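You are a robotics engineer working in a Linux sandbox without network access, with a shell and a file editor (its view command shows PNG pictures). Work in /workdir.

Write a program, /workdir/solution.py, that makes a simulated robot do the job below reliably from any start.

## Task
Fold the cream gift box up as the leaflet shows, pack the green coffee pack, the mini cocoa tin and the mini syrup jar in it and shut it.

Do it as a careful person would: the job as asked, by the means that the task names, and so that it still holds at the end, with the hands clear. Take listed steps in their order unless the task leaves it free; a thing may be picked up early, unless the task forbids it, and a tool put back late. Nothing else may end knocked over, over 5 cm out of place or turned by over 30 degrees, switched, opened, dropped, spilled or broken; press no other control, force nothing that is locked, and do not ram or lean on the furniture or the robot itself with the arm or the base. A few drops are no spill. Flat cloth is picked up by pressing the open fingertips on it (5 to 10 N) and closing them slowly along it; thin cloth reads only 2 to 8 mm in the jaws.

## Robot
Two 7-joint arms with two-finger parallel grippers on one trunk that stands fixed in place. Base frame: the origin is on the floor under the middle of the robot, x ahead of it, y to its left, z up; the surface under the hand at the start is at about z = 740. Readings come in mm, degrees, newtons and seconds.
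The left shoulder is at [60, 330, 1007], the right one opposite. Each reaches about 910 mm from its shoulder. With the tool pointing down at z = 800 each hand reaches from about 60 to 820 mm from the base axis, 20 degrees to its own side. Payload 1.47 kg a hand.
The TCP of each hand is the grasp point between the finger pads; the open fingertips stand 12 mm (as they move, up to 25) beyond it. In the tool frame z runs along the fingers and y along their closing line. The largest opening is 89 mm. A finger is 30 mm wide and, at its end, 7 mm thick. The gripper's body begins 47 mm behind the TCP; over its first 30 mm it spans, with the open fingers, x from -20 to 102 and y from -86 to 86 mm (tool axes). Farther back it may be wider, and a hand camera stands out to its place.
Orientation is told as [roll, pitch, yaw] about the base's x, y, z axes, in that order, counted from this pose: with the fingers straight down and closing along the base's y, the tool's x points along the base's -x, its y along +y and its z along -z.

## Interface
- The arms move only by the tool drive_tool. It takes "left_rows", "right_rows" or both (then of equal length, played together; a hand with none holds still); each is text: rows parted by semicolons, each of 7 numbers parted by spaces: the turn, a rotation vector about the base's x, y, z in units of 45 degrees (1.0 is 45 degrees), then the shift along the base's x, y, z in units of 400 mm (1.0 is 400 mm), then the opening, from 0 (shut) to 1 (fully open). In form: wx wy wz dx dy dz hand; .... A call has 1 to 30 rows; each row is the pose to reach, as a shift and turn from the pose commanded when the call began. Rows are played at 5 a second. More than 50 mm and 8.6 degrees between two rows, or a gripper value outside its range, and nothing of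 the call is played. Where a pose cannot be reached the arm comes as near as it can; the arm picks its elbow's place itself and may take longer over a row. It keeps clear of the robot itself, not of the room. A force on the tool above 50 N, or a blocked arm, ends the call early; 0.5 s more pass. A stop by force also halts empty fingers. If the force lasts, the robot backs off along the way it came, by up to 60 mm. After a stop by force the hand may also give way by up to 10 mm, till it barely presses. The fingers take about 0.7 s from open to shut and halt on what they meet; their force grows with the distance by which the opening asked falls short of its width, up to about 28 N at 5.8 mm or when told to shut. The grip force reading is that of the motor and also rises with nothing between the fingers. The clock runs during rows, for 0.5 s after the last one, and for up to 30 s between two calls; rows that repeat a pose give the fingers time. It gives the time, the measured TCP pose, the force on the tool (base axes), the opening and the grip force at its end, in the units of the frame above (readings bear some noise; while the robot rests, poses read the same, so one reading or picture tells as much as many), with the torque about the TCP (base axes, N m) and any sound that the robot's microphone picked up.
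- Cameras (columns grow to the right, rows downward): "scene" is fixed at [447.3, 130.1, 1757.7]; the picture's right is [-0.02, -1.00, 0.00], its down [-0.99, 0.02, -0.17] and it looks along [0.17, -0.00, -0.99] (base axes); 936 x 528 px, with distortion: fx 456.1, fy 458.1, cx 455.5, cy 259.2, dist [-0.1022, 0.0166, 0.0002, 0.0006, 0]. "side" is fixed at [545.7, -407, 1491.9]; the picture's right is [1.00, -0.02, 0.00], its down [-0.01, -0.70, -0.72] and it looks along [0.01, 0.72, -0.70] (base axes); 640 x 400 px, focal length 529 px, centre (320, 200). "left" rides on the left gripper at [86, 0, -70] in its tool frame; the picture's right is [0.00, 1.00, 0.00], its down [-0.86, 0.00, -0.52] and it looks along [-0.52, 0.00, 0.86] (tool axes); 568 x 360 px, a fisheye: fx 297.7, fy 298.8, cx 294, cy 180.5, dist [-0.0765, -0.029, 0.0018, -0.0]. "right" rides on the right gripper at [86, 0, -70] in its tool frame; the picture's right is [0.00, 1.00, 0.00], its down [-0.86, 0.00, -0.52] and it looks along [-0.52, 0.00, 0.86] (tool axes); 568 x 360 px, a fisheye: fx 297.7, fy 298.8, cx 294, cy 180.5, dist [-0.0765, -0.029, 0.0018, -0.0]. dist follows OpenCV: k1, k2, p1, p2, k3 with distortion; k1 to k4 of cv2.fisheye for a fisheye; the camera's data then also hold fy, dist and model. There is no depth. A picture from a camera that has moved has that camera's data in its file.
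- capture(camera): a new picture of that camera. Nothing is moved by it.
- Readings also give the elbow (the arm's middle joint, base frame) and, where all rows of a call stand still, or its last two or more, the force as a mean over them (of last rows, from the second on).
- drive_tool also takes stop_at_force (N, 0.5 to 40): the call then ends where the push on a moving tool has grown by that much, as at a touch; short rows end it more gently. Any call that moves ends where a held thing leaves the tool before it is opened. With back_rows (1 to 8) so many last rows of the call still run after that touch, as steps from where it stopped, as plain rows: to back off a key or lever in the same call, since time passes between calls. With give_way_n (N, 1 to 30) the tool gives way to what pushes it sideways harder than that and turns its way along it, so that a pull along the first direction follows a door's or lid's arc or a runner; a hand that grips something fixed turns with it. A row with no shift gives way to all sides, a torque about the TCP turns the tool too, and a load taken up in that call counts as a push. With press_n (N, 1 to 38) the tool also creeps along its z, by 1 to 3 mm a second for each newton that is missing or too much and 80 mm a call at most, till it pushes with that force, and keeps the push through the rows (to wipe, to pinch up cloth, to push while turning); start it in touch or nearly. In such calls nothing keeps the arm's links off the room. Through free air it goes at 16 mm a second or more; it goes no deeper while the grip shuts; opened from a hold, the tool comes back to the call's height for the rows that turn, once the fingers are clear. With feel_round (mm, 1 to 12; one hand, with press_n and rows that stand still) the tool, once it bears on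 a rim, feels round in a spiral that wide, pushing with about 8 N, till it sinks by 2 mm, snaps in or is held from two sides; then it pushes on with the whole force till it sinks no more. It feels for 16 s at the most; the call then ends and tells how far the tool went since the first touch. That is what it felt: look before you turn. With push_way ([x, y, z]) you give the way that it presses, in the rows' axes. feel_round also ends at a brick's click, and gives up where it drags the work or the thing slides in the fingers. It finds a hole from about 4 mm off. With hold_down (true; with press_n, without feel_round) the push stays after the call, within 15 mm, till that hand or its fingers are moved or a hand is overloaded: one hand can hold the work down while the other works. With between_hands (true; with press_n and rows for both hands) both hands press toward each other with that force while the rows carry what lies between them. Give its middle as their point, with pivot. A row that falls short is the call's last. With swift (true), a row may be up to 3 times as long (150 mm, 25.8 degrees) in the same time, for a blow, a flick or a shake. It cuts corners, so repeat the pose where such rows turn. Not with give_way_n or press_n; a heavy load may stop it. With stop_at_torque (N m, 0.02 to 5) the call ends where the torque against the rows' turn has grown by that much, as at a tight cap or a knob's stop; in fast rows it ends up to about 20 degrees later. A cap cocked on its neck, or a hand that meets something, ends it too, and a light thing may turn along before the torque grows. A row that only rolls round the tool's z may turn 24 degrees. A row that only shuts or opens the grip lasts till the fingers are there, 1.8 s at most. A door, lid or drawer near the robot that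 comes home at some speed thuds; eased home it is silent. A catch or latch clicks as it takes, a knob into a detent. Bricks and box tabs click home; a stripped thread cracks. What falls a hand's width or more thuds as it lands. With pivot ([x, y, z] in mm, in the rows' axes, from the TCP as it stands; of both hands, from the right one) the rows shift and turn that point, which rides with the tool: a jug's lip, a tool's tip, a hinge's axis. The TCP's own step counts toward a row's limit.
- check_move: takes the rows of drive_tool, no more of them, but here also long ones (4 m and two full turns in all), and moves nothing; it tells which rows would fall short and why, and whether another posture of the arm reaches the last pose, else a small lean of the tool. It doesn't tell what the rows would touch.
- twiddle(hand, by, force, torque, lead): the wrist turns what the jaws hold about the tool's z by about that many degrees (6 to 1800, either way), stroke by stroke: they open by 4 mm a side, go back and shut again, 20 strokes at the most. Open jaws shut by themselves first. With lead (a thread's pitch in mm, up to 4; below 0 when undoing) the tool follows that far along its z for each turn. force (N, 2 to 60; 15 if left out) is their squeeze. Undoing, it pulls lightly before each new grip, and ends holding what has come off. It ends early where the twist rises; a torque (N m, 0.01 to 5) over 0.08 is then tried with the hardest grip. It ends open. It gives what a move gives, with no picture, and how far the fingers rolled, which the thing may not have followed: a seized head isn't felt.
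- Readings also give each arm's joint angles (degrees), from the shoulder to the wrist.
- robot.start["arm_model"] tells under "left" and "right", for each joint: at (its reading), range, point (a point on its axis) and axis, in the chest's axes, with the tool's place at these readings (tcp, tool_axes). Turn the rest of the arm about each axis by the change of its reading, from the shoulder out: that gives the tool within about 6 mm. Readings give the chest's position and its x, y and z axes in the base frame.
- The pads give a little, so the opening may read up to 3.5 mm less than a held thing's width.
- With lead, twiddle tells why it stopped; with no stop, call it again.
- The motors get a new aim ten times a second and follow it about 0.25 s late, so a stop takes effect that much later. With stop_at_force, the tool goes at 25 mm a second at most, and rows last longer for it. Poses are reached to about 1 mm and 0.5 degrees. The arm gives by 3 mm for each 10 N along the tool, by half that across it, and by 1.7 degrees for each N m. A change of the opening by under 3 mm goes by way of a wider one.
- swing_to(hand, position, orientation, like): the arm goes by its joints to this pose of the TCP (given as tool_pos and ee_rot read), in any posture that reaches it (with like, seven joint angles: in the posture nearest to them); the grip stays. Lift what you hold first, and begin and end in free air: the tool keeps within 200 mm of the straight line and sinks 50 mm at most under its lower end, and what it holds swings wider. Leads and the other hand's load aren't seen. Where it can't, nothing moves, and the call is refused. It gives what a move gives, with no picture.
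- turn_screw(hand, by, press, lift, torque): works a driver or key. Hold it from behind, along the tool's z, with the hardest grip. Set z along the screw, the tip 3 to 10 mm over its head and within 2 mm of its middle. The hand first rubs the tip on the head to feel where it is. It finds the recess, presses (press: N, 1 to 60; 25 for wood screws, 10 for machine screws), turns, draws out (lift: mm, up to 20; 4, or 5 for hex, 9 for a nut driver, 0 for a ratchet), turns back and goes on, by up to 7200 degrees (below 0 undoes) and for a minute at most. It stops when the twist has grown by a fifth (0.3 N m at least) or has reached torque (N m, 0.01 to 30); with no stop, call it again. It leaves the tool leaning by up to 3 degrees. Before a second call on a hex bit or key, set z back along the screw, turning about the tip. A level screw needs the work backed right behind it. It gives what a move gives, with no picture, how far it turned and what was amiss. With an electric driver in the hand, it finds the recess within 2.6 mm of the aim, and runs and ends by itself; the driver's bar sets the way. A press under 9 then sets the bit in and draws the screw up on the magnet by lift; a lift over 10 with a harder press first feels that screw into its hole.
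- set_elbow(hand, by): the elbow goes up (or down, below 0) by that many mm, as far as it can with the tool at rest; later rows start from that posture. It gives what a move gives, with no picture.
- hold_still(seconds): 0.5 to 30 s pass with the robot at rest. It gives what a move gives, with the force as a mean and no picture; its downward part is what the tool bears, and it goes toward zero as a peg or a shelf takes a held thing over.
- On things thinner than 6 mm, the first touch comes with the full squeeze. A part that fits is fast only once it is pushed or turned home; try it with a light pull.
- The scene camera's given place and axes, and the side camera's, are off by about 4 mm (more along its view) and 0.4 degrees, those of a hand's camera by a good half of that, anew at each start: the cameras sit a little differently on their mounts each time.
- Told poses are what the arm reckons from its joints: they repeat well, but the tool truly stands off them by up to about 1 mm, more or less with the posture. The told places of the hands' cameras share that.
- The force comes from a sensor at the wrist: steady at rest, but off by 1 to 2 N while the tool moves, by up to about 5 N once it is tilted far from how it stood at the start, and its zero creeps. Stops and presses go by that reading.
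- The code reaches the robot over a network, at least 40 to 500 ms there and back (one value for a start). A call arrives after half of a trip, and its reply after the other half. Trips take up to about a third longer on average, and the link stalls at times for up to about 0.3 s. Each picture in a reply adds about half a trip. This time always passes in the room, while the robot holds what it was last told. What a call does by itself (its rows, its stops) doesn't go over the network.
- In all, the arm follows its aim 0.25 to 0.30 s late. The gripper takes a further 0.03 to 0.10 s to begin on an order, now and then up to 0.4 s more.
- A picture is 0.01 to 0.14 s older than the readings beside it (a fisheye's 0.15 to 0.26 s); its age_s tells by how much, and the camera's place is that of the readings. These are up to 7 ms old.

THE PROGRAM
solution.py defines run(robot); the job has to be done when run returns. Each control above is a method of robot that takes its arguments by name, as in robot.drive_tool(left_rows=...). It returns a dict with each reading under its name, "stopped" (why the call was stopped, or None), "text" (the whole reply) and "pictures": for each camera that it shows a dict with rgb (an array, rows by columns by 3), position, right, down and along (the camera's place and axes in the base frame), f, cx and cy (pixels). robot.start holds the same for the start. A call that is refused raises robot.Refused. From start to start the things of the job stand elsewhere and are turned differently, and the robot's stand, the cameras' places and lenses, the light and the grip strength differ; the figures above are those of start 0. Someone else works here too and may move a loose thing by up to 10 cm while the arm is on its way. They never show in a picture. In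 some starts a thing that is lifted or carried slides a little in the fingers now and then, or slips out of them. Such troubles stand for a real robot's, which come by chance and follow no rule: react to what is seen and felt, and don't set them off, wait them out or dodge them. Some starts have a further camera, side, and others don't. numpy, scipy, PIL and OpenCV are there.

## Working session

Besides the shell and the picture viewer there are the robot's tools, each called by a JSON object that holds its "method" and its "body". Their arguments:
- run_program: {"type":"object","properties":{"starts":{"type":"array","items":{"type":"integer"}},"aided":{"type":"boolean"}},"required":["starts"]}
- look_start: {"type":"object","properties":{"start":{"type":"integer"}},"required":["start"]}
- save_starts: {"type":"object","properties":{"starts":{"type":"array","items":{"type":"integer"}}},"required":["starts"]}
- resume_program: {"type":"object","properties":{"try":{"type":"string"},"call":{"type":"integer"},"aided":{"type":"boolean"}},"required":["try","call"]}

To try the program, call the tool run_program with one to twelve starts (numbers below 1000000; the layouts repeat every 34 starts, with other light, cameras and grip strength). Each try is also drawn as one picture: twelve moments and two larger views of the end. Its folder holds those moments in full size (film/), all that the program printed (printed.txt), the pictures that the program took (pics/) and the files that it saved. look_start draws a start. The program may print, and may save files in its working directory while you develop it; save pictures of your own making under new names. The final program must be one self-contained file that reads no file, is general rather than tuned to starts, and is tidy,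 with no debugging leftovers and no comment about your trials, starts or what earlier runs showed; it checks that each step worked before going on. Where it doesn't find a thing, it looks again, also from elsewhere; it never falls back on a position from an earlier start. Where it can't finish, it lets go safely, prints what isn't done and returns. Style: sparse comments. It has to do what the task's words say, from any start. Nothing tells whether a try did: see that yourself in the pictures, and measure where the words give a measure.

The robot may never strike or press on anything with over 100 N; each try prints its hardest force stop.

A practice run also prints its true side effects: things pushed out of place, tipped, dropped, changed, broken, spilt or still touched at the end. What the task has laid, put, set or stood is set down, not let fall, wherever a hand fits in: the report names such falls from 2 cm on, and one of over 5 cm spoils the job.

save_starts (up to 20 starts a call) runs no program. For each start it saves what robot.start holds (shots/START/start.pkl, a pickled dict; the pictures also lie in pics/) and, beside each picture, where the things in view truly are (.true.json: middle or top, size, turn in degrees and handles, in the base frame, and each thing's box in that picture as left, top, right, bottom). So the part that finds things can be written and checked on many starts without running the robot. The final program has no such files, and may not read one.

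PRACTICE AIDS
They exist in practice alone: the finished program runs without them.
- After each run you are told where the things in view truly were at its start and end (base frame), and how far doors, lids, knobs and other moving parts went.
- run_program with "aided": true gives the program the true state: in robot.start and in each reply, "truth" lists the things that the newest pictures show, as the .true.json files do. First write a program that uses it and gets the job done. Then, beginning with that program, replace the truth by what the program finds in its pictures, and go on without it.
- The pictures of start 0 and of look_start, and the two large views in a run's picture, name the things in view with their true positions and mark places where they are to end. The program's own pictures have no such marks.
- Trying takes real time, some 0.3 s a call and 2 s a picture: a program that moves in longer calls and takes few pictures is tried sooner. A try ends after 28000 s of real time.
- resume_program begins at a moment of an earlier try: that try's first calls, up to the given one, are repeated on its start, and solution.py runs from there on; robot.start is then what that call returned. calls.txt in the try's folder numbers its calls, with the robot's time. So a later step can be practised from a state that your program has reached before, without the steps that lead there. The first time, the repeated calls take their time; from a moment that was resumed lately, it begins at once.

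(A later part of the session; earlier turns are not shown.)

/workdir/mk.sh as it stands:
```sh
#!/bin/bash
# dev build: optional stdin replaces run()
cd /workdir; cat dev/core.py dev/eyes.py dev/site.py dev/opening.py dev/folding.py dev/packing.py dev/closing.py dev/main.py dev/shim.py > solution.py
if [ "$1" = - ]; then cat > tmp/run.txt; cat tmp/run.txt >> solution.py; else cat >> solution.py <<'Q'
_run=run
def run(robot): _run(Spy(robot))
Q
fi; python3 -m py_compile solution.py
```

```bash
cd /workdir; cat tmp/mock.py tmp/sim.py tmp/ed.py last.sh
```

```text
import sys,pickle,time,io,traceback; sys.path.insert(0,'/workdir/tmp')
from sim import *
import solution as S
L=pickle.load(open('/workdir/tmp/layouts.pkl','rb'))
L[23]['leaflet']=(815,196,5); L[25]['leaflet']=(820,130,0)
THR=int(os.environ.get('THR',5))
def mock(i,verbose=False,until=None):
    l=L[i]; start=pickle.load(open(f'/workdir/shots/{i}/start.pkl','rb')); out=[]; cur=['']; worst={}
    def note(rig,tag,h=None):
        if tag.startswith('=='): cur[0]=tag[3:]
        if tag.startswith('plan'):
            v=int(tag.split()[3]); worst[cur[0]]=min(worst.get(cur[0],99),v)
        if verbose and (not until or until==cur[0]): print(tag,h or '','t%.0f'%rig.robot.t)
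    S.note=note; S.print=lambda *a: out.append(' '.join(map(str,a))) if not verbose else print(*a)
    def survey(s):
        s.edges=l['edges']; s.rig.wall=l['edges'][2]; s.rig.park('right'); s.rig.leaflet=Frame.flat(*l['leaflet']); s.box=Frame.flat(*l['box'])
        sides=[-X,-Y,X,Y]
        for _ in range(2):
            v,k=s.look_from(s.box.out([50,0,0]),sides); sides=[sides[k-2],sides[k-1],sides[k-3]] if len(sides)==4 else sides
        s.shape({})
        for it,p in zip(s.items,l['items']): it.frame=Frame.flat(p[0],p[1],p[2]+90)
    T=S.Site
    T.survey=survey; T.look=lambda s,c:None; T.locate=lambda s,free=():0.; T.spot_items=lambda s,v:None; T.spot=lambda s,i,v:True; T.confirm=lambda s,n,a,l:s.shape({n:a})
    def feel(s,h,way,force,far,step): s.move(h,way*(22 if far==32 else 21 if far==30 else -8 if far==14 else 3)); return force
    def take(s,h,what,a,b): s.grip(h,0); s.held[h]=what,-1
    S.Rig.feel=feel; S.Rig.take=take; S.Rig.press=lambda s,h,f:None
    def lrun(s,rig,h,push): rig.go(h,s.low(20,8),s.low(-7),s.low(5),*s.swap(5),*s.arc(5)); return True
    S.Lift.run=lrun
    if not hasattr(S,'_sd'): S._sd=S.set_down
    def sd(site,put,width):
        h=site.rig.held['left'][0]; S._sd(site,put,width); it=[k for k in site.items if k.name==h][0]
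        if np.linalg.norm((put[0]-site.box.o)[:2])>130:
            p=put[0]+put[1]@tip(put[2]); a=np.degrees(np.arctan2(-put[1][1,0],-put[1][0,0])); it.frame=Frame.flat(p[0],p[1],a+(90 if width>60 else 0)); out.append('relay '+h)
    S.set_down=sd
    if not hasattr(S,'_ch'): S._ch=S.Rig.choose
    def choose(s,h,paths,*a,**k):
        p=S._ch(s,h,paths,*a,**k)
        if verbose and p.least<THR and (not until or until==cur[0]): print('LOW',h,p.least,p.number,len(paths)); explain(s,h,p.path+list(k.get('later',[])))
        return p
    S.Rig.choose=choose
    m=Mock(start); site=S.Site(S.Rig(m)); t0=time.time()
    for name,step in S.steps_for(site):
        note(site.rig,'== '+name)
        try: step()
        except S.Trouble as e:
            out.append('FAIL %s: %s'%(name,e))
            if 'seat' in name and 'did not' in str(e): out.pop(); continue
            break
        if name==until: break
    return site,'%2d home %s t%.0f cpu%.0f low %s %s'%(i,site.box.o[:2].round(),m.t,time.time()-t0,{k:v for k,v in worst.items() if v<12},out)
if __name__=='__main__':
    if sys.argv[1]=='v': print(mock(int(sys.argv[2]),True,*sys.argv[3:])[1])
    else:
        import multiprocessing as mp
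        def f(i): return mock(i)[1]
        with mp.Pool(2) as p:
            for r in p.imap(f,range(34) if sys.argv[1]=='all' else map(int,sys.argv[1:])): print(r,flush=True)
import sys,os,json; sys.path.insert(0,'/workdir'); os.chdir('/workdir/tmp')
from solution import *
import builtins; print=builtins.print
def fromlog(run,i=-1):
    r=json.loads(open(f'/workdir/runs/{run}/joints.txt').read().split('\n')[:-1][i])
    s={'chest position':[0,0,1007.],'arm_model':MODEL}
    for j,h in enumerate(HANDS):
        for k,n in enumerate(('_joint angles','_tool_pos','_ee_rot','_elbow','_force','_finger_gap')): s[h+n]=r[1+6*j+k]
    class R: start=s
    return Rig(R)
def survey(rig,h,path,verbose=True):
    rig.mind(OTHER[h],[]); arm=rig.arm[h]; res=[]
    for q0 in arm.postures(*path[0][:2]):
        c,q=rig.rehearse(h,q0,path[:1]+path); res.append(c)
        if verbose: print(round(c),q0.round(),q.round())
    return max(res,default=-999)
def handpts(gap):
    """points on the hand's hull (tool frame)"""
    t=tip(gap)[2]; P=[]
    for s in(-1,1):
        for d,xw,th in((0,15,6),(10,15,6),(10,8,13),(25,15,6),(40,8,13),(40,15,6),(55,12,20)):
            for x in(-xw,0,xw): P+= [[x,s*(gap/2+th),t-d],[x,s*gap/2,t-d]]
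        for d in(58,72): P+=[[x,s*(52+gap*.3),23.7-d] for x in(-12,12)]
    for d in(70,85,100,120,150):
        P+=[[x,y,23.7-d] for x in(-20,0,37) for y in(-52,-26,0,26,52)]
    P+=[[x,y,23.7-d] for x in(-58,-33) for y in(-25,25) for d in(108,146)]
    P+=[[86+x,y,-70+z] for x in(-18,18) for y in(-18,18) for z in(-18,18)]
    return np.array(P,float)
def dist(pose,solids):
    P=pose[0]+handpts(pose[2])@pose[1].T; out=[]
    for f,lo,hi in solids:
        p=f.into(P); d=np.linalg.norm(p-np.clip(p,lo,hi),axis=1); out.append(d.min())
    return np.round(out,1),round(P[:,2].min()-TABLE,1)
def why(rig,h,q,transit=False):
    arm=rig.arm[h]; c,r,n=arm.spheres(q),arm.RADII,arm.LINKS
    apart=np.linalg.norm(c[:,None]-rig.others[0][None],axis=2)-r[:,None]-r[None]-20; apart[n:,n:]+=35 if transit else 60
    return dict(lim=round((3*np.minimum(q-arm.low,arm.high-q)).min()),wall=round((rig.wall-c[:,1]-r).min()),table=round((c[:n,2]-r[:n]-TABLE).min()),apart=(round(apart.min()),tuple(map(int,np.unravel_index(apart.argmin(),apart.shape)))),sing=round(3*np.hypot(q[[1,5]],(np.abs(q[[2,4]])-90)/2).min()-30))
class Refused(Exception): pass
class Mock:
    """kinematic stand-in"""
    Refused=Refused
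    def __init__(s,start):
        s.start=dict(start); rig=Rig(s); s.arm=rig.arm; s.q={h:rig.joints(h) for h in HANDS}; s.c=dict(rig.cmd); s.t=0; s.trace=[]; s.hook=None
    def reply(s):
        r={'stopped':None,'t':s.t,'pictures':{}}
        for h in HANDS:
            p,R,g=s.c[h]
            r.update({h+'_tool_pos':p,h+'_ee_rot':Rotation.from_matrix(R@DOWN.T).as_euler('xyz',degrees=True).tolist(),h+'_finger_gap':g,h+'_force':[0,0,0],h+'_joint angles':s.q[h].tolist()})
            r[h+'_tool_pos']=p.tolist(); r[h+'_elbow']=[0,0,0]
        return r
    def drive_tool(s,**kw):
        rows={h:np.array([r.split() for r in kw[h+'_rows'].split(';')],float) for h in HANDS if h+'_rows' in kw}; c0=dict(s.c)
        for i in range(len(next(iter(rows.values())))):
            for h,r in rows.items():
                r=r[i]; s.c[h]=(c0[h][0]+400*r[3:6],Rotation.from_rotvec(np.radians(45*r[:3])).as_matrix()@c0[h][1],r[6]*SPAN)
                s.q[h],miss,_=s.arm[h].ik(s.q[h],*s.c[h][:2])
                if s.hook: s.hook(h,s.q,s.c,miss)
            s.t+=.2
        s.t+=.7; return s.reply()
    def swing_to(s,hand,position,orientation,like):
        s.c[hand]=(np.array(position),Rotation.from_euler('xyz',orientation,degrees=True).as_matrix()@DOWN,s.c[hand][2]); s.q[hand]=np.array(like); s.t+=5; return s.reply()
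    def hold_still(s,seconds): return s.reply()
def mocked(run,i=-1):
    import solution
    solution.snap=lambda *a:None; solution.st=lambda *a:None; solution.print=print
    return Rig(Mock(fromlog(run,i).reply))
def why2(rig,h,q,transit=False):
    arm=rig.arm[h]; c,r,n=arm.spheres(q),arm.RADII,arm.LINKS
    apart=np.linalg.norm(c[:,None]-rig.others[:,None],axis=3)-r[:,None]-r-20; apart[:,n:,n:]+=35 if transit else 60
    lim=3*np.minimum(q-arm.low,arm.high-q)
    d={'lim%d'%(lim.argmin()+1):lim.min(),'wall%d'%(c[:,1]+r).argmax():(rig.wall-c[:,1]-r).min(),'table':(c[:n,2]-r[:n]-TABLE).min(),'apart%s'%(tuple(map(int,np.unravel_index(apart.argmin(),apart.shape)[1:])),):apart.min(),'sing':3*np.hypot(q[[1,5]],(np.abs(q[[2,4]])-90)/2).min()-30}
    if rig.leaflet: d['leaflet']=(rig.from_leaflet(c)-r).min()
    if transit:
        d['low']=(c[:,2]-r-TABLE-25).min()
        for k,(f,lo,hi) in enumerate(rig.solids): p=f.into(c); d['solid%d'%k]=(np.linalg.norm(p-np.clip(p,lo,hi),axis=1)-r+10).min()
    k=min(d,key=d.get); return d[k],k
def along(rig,h,q,path,transit=False):
    w=(1e9,'',0); P=dense(path,45,15)
    for j,p in enumerate(P):
        q,miss,_=rig.arm[h].ik(q,*p[:2]); v,k=why2(rig,h,q,transit) if miss<2 else (-500,'reach')
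        if v<w[0]: w=(v,k,j)
    return '%.0f %s @%d/%d'%(*w,len(P))
def explain(rig,h,path):
    print(' now',rig.joints(h).round(),why2(rig,h,rig.joints(h)),why2(rig,h,rig.joints(h),True),'up',along(rig,h,rig.joints(h),[rig.cmd[h],raised(rig.cmd[h],180)]))
    print(' first',path[0][0].round(),'other',rig.joints(OTHER[h]).round())
    w=raised(path[0],180)
    for q in rig.arm[h].postures(*w[:2]): print('  ',q.round(),along(rig,h,q,[w,w],True),'|',along(rig,h,q,[w]+path))
def sub(f,*pairs):
    f='/workdir/dev/'+f+'.py'; s=open(f).read()
    for a,b in pairs:
        assert a in s,(f,a)
        s=s.replace(a,b)
    open(f,'w').write(s)
#!/bin/bash
cd /workdir/runs; d=$(ls | sort -n | tail -1); echo $d; cd $d; cut -c1-${W:-260} log.txt | tail -${N:-80}; tail -5 printed.txt
rm -f /workdir/tmp/a.png; [ $# -gt 0 ] && python3 - "$@" <<'P'
import cv2,sys,numpy as np,os
ims=[]
for n in sys.argv[1:]:
    if not os.path.exists(n+'.png'): continue
    i=cv2.imread(n+'.png')
    if i.shape[0]==360: i=i[::-1,::-1]
    if i.shape[0]==528: i=i[100:400,230:710]
    i=cv2.resize(i,(640,400)).copy(); cv2.putText(i,n,(5,20),0,.7,(0,255,255),2); ims.append(i)
if not ims: sys.exit()
c=2 if len(ims)<=4 else 3
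while len(ims)%c: ims.append(ims[0]*0)
cv2.imwrite('/workdir/tmp/a.png',np.vstack([np.hstack(ims[k:k+c]) for k in range(0,len(ims),c)]))
P
true
```

```bash
cd /workdir
./mk.sh
```

```text
(no output)
```

{"method": "run_program", "body": {"starts": [8,1], "aided": true}}

```text
start 8: the program ran to its end; ended at 363 s after 198 calls; force stops 0; side effects: none; picture: runs/046_start8/film.png
truly, at the start (base frame, mm): cream gift box middle [552.0, 104.0, 741.0], turned -81.0 degrees; green coffee pack middle [606.0, 448.0, 756.0], turned 88.0 degrees; cream gift box inside top [556.0, 105.0, 743.0], turned -81.0 degrees; mini cocoa tin middle [523.0, 353.0, 758.0], turned -46.0 degrees; mini syrup jar middle [669.0, 302.0, 760.0], turned 159.0 degrees; cream gift box right front ear middle [494.0, -18.0, 741.0], turned to -0.0 degrees (shut 90.0, open 0.0); cream gift box right wall top middle [574.0, -42.0, 741.0], turned to -0.0 degrees (shut 90.0, open 0.0); cream gift box right outer wall middle [570.0, -14.0, 741.0], turned to -0.0 degrees (shut 90.0, open 0.0); cream gift box right inner wall middle [578.0, -70.0, 741.0], turned to 0.0 degrees (shut 90.0, open 0.0); cream gift box front wall middle [476.0, 93.0, 741.0], turned to 0.0 degrees (shut 90.0, open 0.0); cream gift box right back ear middle [643.0, 4.0, 741.0], turned to 0.0 degrees (shut 90.0, open 0.0); cream gift box back wall middle [628.0, 115.0, 741.0], turned to -0.0 degrees (shut 90.0, open 0.0); cream gift box left inner wall middle [526.0, 278.0, 741.0], turned to 0.0 degrees (shut 90.0, open 0.0); cream gift box left front ear middle [461.0, 204.0, 741.0], turned to -0.0 degrees (shut 90.0, open 0.0); cream gift box left wall top middle [530.0, 250.0, 741.0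], turned to -0.0 degrees (shut 90.0, open 0.0); cream gift box left outer wall middle [534.0, 222.0, 741.0], turned to -0.0 degrees (shut 90.0, open 0.0)
truly, at the end (base frame, mm): cream gift box middle [502.0, 23.0, 741.0], turned -88.0 degrees; green coffee pack middle [606.0, 448.0, 756.0], turned 88.0 degrees; cream gift box inside top [506.0, 23.0, 743.0], turned -88.0 degrees; mini cocoa tin middle [523.0, 353.0, 758.0], turned -46.0 degrees; mini syrup jar middle [669.0, 302.0, 760.0], turned 159.0 degrees; cream gift box left inner wall middle [496.0, 186.0, 781.0], turned to 20.6 degrees (shut 90.0, open 0.0); cream gift box left front ear middle [449.0, 117.0, 774.0], turned to 73.5 degrees (shut 90.0, open 0.0); cream gift box left wall top middle [497.0, 167.0, 760.0], turned to 10.2 degrees (shut 90.0, open 0.0); cream gift box left outer wall middle [498.0, 140.0, 750.0], turned to 19.4 degrees (shut 90.0, open 0.0); cream gift box left back ear middle [544.0, 121.0, 773.0], turned to 73.3 degrees (shut 90.0, open 0.0); cream gift box left lid wing middle [602.0, 126.0, 829.0], turned to 0.8 degrees (shut 90.0, open 0.0); cream gift box right inner wall middle [507.0, -136.0, 792.0], turned to 1.2 degrees (shut 90.0, open 0.0); cream gift box front wall middle [435.0, 20.0, 762.0], turned to 52.7 degrees (shut 90.0, open 0.0); cream gift box right wall top middle [507.0, -114.0, 774.0], turned to 1.2 degrees (shut 90.0, open 0.0); cream gift box right front ear middle [456.0, -73.0, 774.0], turned to 79.5 degrees (shut 90.0, open 0.0); cream gift box right outer wall middle [506.0, -91.0, 757.0], turned to 36.5 degrees (shut 90.0, open 0.0)
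truly, parts that move: cream gift box right front ear turns from 90 (shut) to 0 (open) degrees: -0 at the start, -0 to 157.6 on the way, 79.5 at the end; cream gift box right wall top turns from 90 (shut) to 0 (open) degrees: -0 at the start, -0 to 6.8 on the way, 1.2 at the end; cream gift box right outer wall turns from 90 (shut) to 0 (open) degrees: -0 at the start, -0 to 86 on the way, 36.5 at the end; cream gift box right inner wall turns from 90 (shut) to 0 (open) degrees: 0 at the start, 0 to 6 on the way, 1.2 at the end; cream gift box front wall turns from 90 (shut) to 0 (open) degrees: 0 at the start, 0 to 91.9 on the way, 52.7 at the end; cream gift box right back ear turns from 90 (shut) to 0 (open) degrees: 0 at the start, -1.4 to 149 on the way, 75.5 at the end; cream gift box back wall turns from 90 (shut) to 0 (open) degrees: -0 at the start, -0.1 to 136.3 on the way, 59.2 at the end; cream gift box left inner wall turns from 90 (shut) to 0 (open) degrees: 0 at the start, 0 to 20.6 on the way, 20.6 at the end

start 1: the program ran to its end; ended at 263 s after 159 calls; force stops 0; side effects: none; picture: runs/046_start1/film.png
truly, at the start (base frame, mm): cream gift box middle [570.0, 143.0, 741.0], turned -116.0 degrees; green coffee pack middle [759.0, 431.0, 756.0], turned 97.0 degrees; cream gift box inside top [574.0, 141.0, 743.0], turned -116.0 degrees; mini cocoa tin middle [601.0, 444.0, 758.0], turned -62.0 degrees; mini syrup jar middle [676.0, 416.0, 760.0], turned 114.0 degrees; cream gift box right front ear middle [454.0, 74.0, 741.0], turned to -0.0 degrees (shut 90.0, open 0.0); cream gift box right wall top middle [506.0, 10.0, 741.0], turned to -0.0 degrees (shut 90.0, open 0.0); cream gift box right outer wall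 middle [519.0, 36.0, 741.0], turned to -0.0 degrees (shut 90.0, open 0.0); cream gift box right inner wall middle [494.0, -16.0, 741.0], turned to 0.0 degrees (shut 90.0, open 0.0); cream gift box right back ear middle [590.0, 9.0, 741.0], turned to 0.0 degrees (shut 90.0, open 0.0); cream gift box front wall middle [501.0, 176.0, 741.0], turned to 0.0 degrees (shut 90.0, open 0.0); cream gift box back wall middle [640.0, 110.0, 741.0], turned to -0.0 degrees (shut 90.0, open 0.0); cream gift box right lid wing middle [665.0, -14.0, 741.0], turned to 0.0 degrees (shut 90.0, open 0.0); cream gift box lid middle [708.0, 77.0, 741.0], turned to -0.0 degrees (shut 90.0, open 0.0); cream gift box left front ear middle [550.0, 277.0, 741.0], turned to -0.0 degrees (shut 90.0, open 0.0); cream gift box left outer wall middle [622.0, 250.0, 741.0], turned to -0.0 degrees (shut 90.0, open 0.0)
truly, at the end (base frame, mm): cream gift box middle [489.0, 15.0, 741.0], turned -90.0 degrees; green coffee pack middle [759.0, 431.0, 756.0], turned 97.0 degrees; cream gift box inside top [493.0, 15.0, 743.0], turned -90.0 degrees; mini cocoa tin middle [601.0, 444.0, 758.0], turned -62.0 degrees; mini syrup jar middle [676.0, 416.0, 760.0], turned 114.0 degrees; cream gift box left inner wall middle [489.0, 181.0, 781.0], turned to 1.3 degrees (shut 90.0, open 0.0); cream gift box left front ear middle [439.0, 112.0, 773.0], turned to 70.7 degrees (shut 90.0, open 0.0); cream gift box left wall top middle [489.0, 157.0, 766.0], turned to 4.9 degrees (shut 90.0, open 0.0); cream gift box left outer wall middle [489.0, 131.0, 753.0], turned to 26.3 degrees (shut 90.0, open 0.0); cream gift box left back ear middle [535.0, 111.0, 773.0], turned to 72.6 degrees (shut 90.0, open 0.0);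 cream gift box left lid wing middle [593.0, 115.0, 829.0], turned to 0.8 degrees (shut 90.0, open 0.0); cream gift box right inner wall middle [490.0, -161.0, 742.0], turned to -0.0 degrees (shut 90.0, open 0.0); cream gift box right front ear middle [423.0, -98.0, 761.0], turned to 0.1 degrees (shut 90.0, open 0.0); cream gift box front wall middle [422.0, 14.0, 761.0], turned to 51.9 degrees (shut 90.0, open 0.0); cream gift box right wall top middle [490.0, -133.0, 742.0], turned to -0.0 degrees (shut 90.0, open 0.0); cream gift box right outer wall middle [490.0, -104.0, 742.0], turned to 0.5 degrees (shut 90.0, open 0.0)
truly, parts that move: cream gift box right front ear turns from 90 (shut) to 0 (open) degrees: -0 at the start, -0 to 0.1 on the way, 0.1 at the end; cream gift box right wall top turns from 90 (shut) to 0 (open) degrees: -0 at the start, -0 to -0 on the way, -0 at the end; cream gift box right outer wall turns from 90 (shut) to 0 (open) degrees: -0 at the start, -0 to 2.5 on the way, 0.5 at the end; cream gift box right inner wall turns from 90 (shut) to 0 (open) degrees: 0 at the start, 0 to 0 on the way, -0 at the end; cream gift box right back ear turns from 90 (shut) to 0 (open) degrees: 0 at the start, -1.4 to 0.2 on the way, -1.4 at the end; cream gift box front wall turns from 90 (shut) to 0 (open) degrees: 0 at the start, 0 to 89.7 on the way, 51.9 at the end; cream gift box back wall turns from 90 (shut) to 0 (open) degrees: -0 at the start, -0.1 to 135.7 on the way, 58.4 at the end; cream gift box right lid wing turns from 90 (shut) to 0 (open) degrees: 0 at the start, 0 to 0.1 on the way, 0.1 at the end
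```

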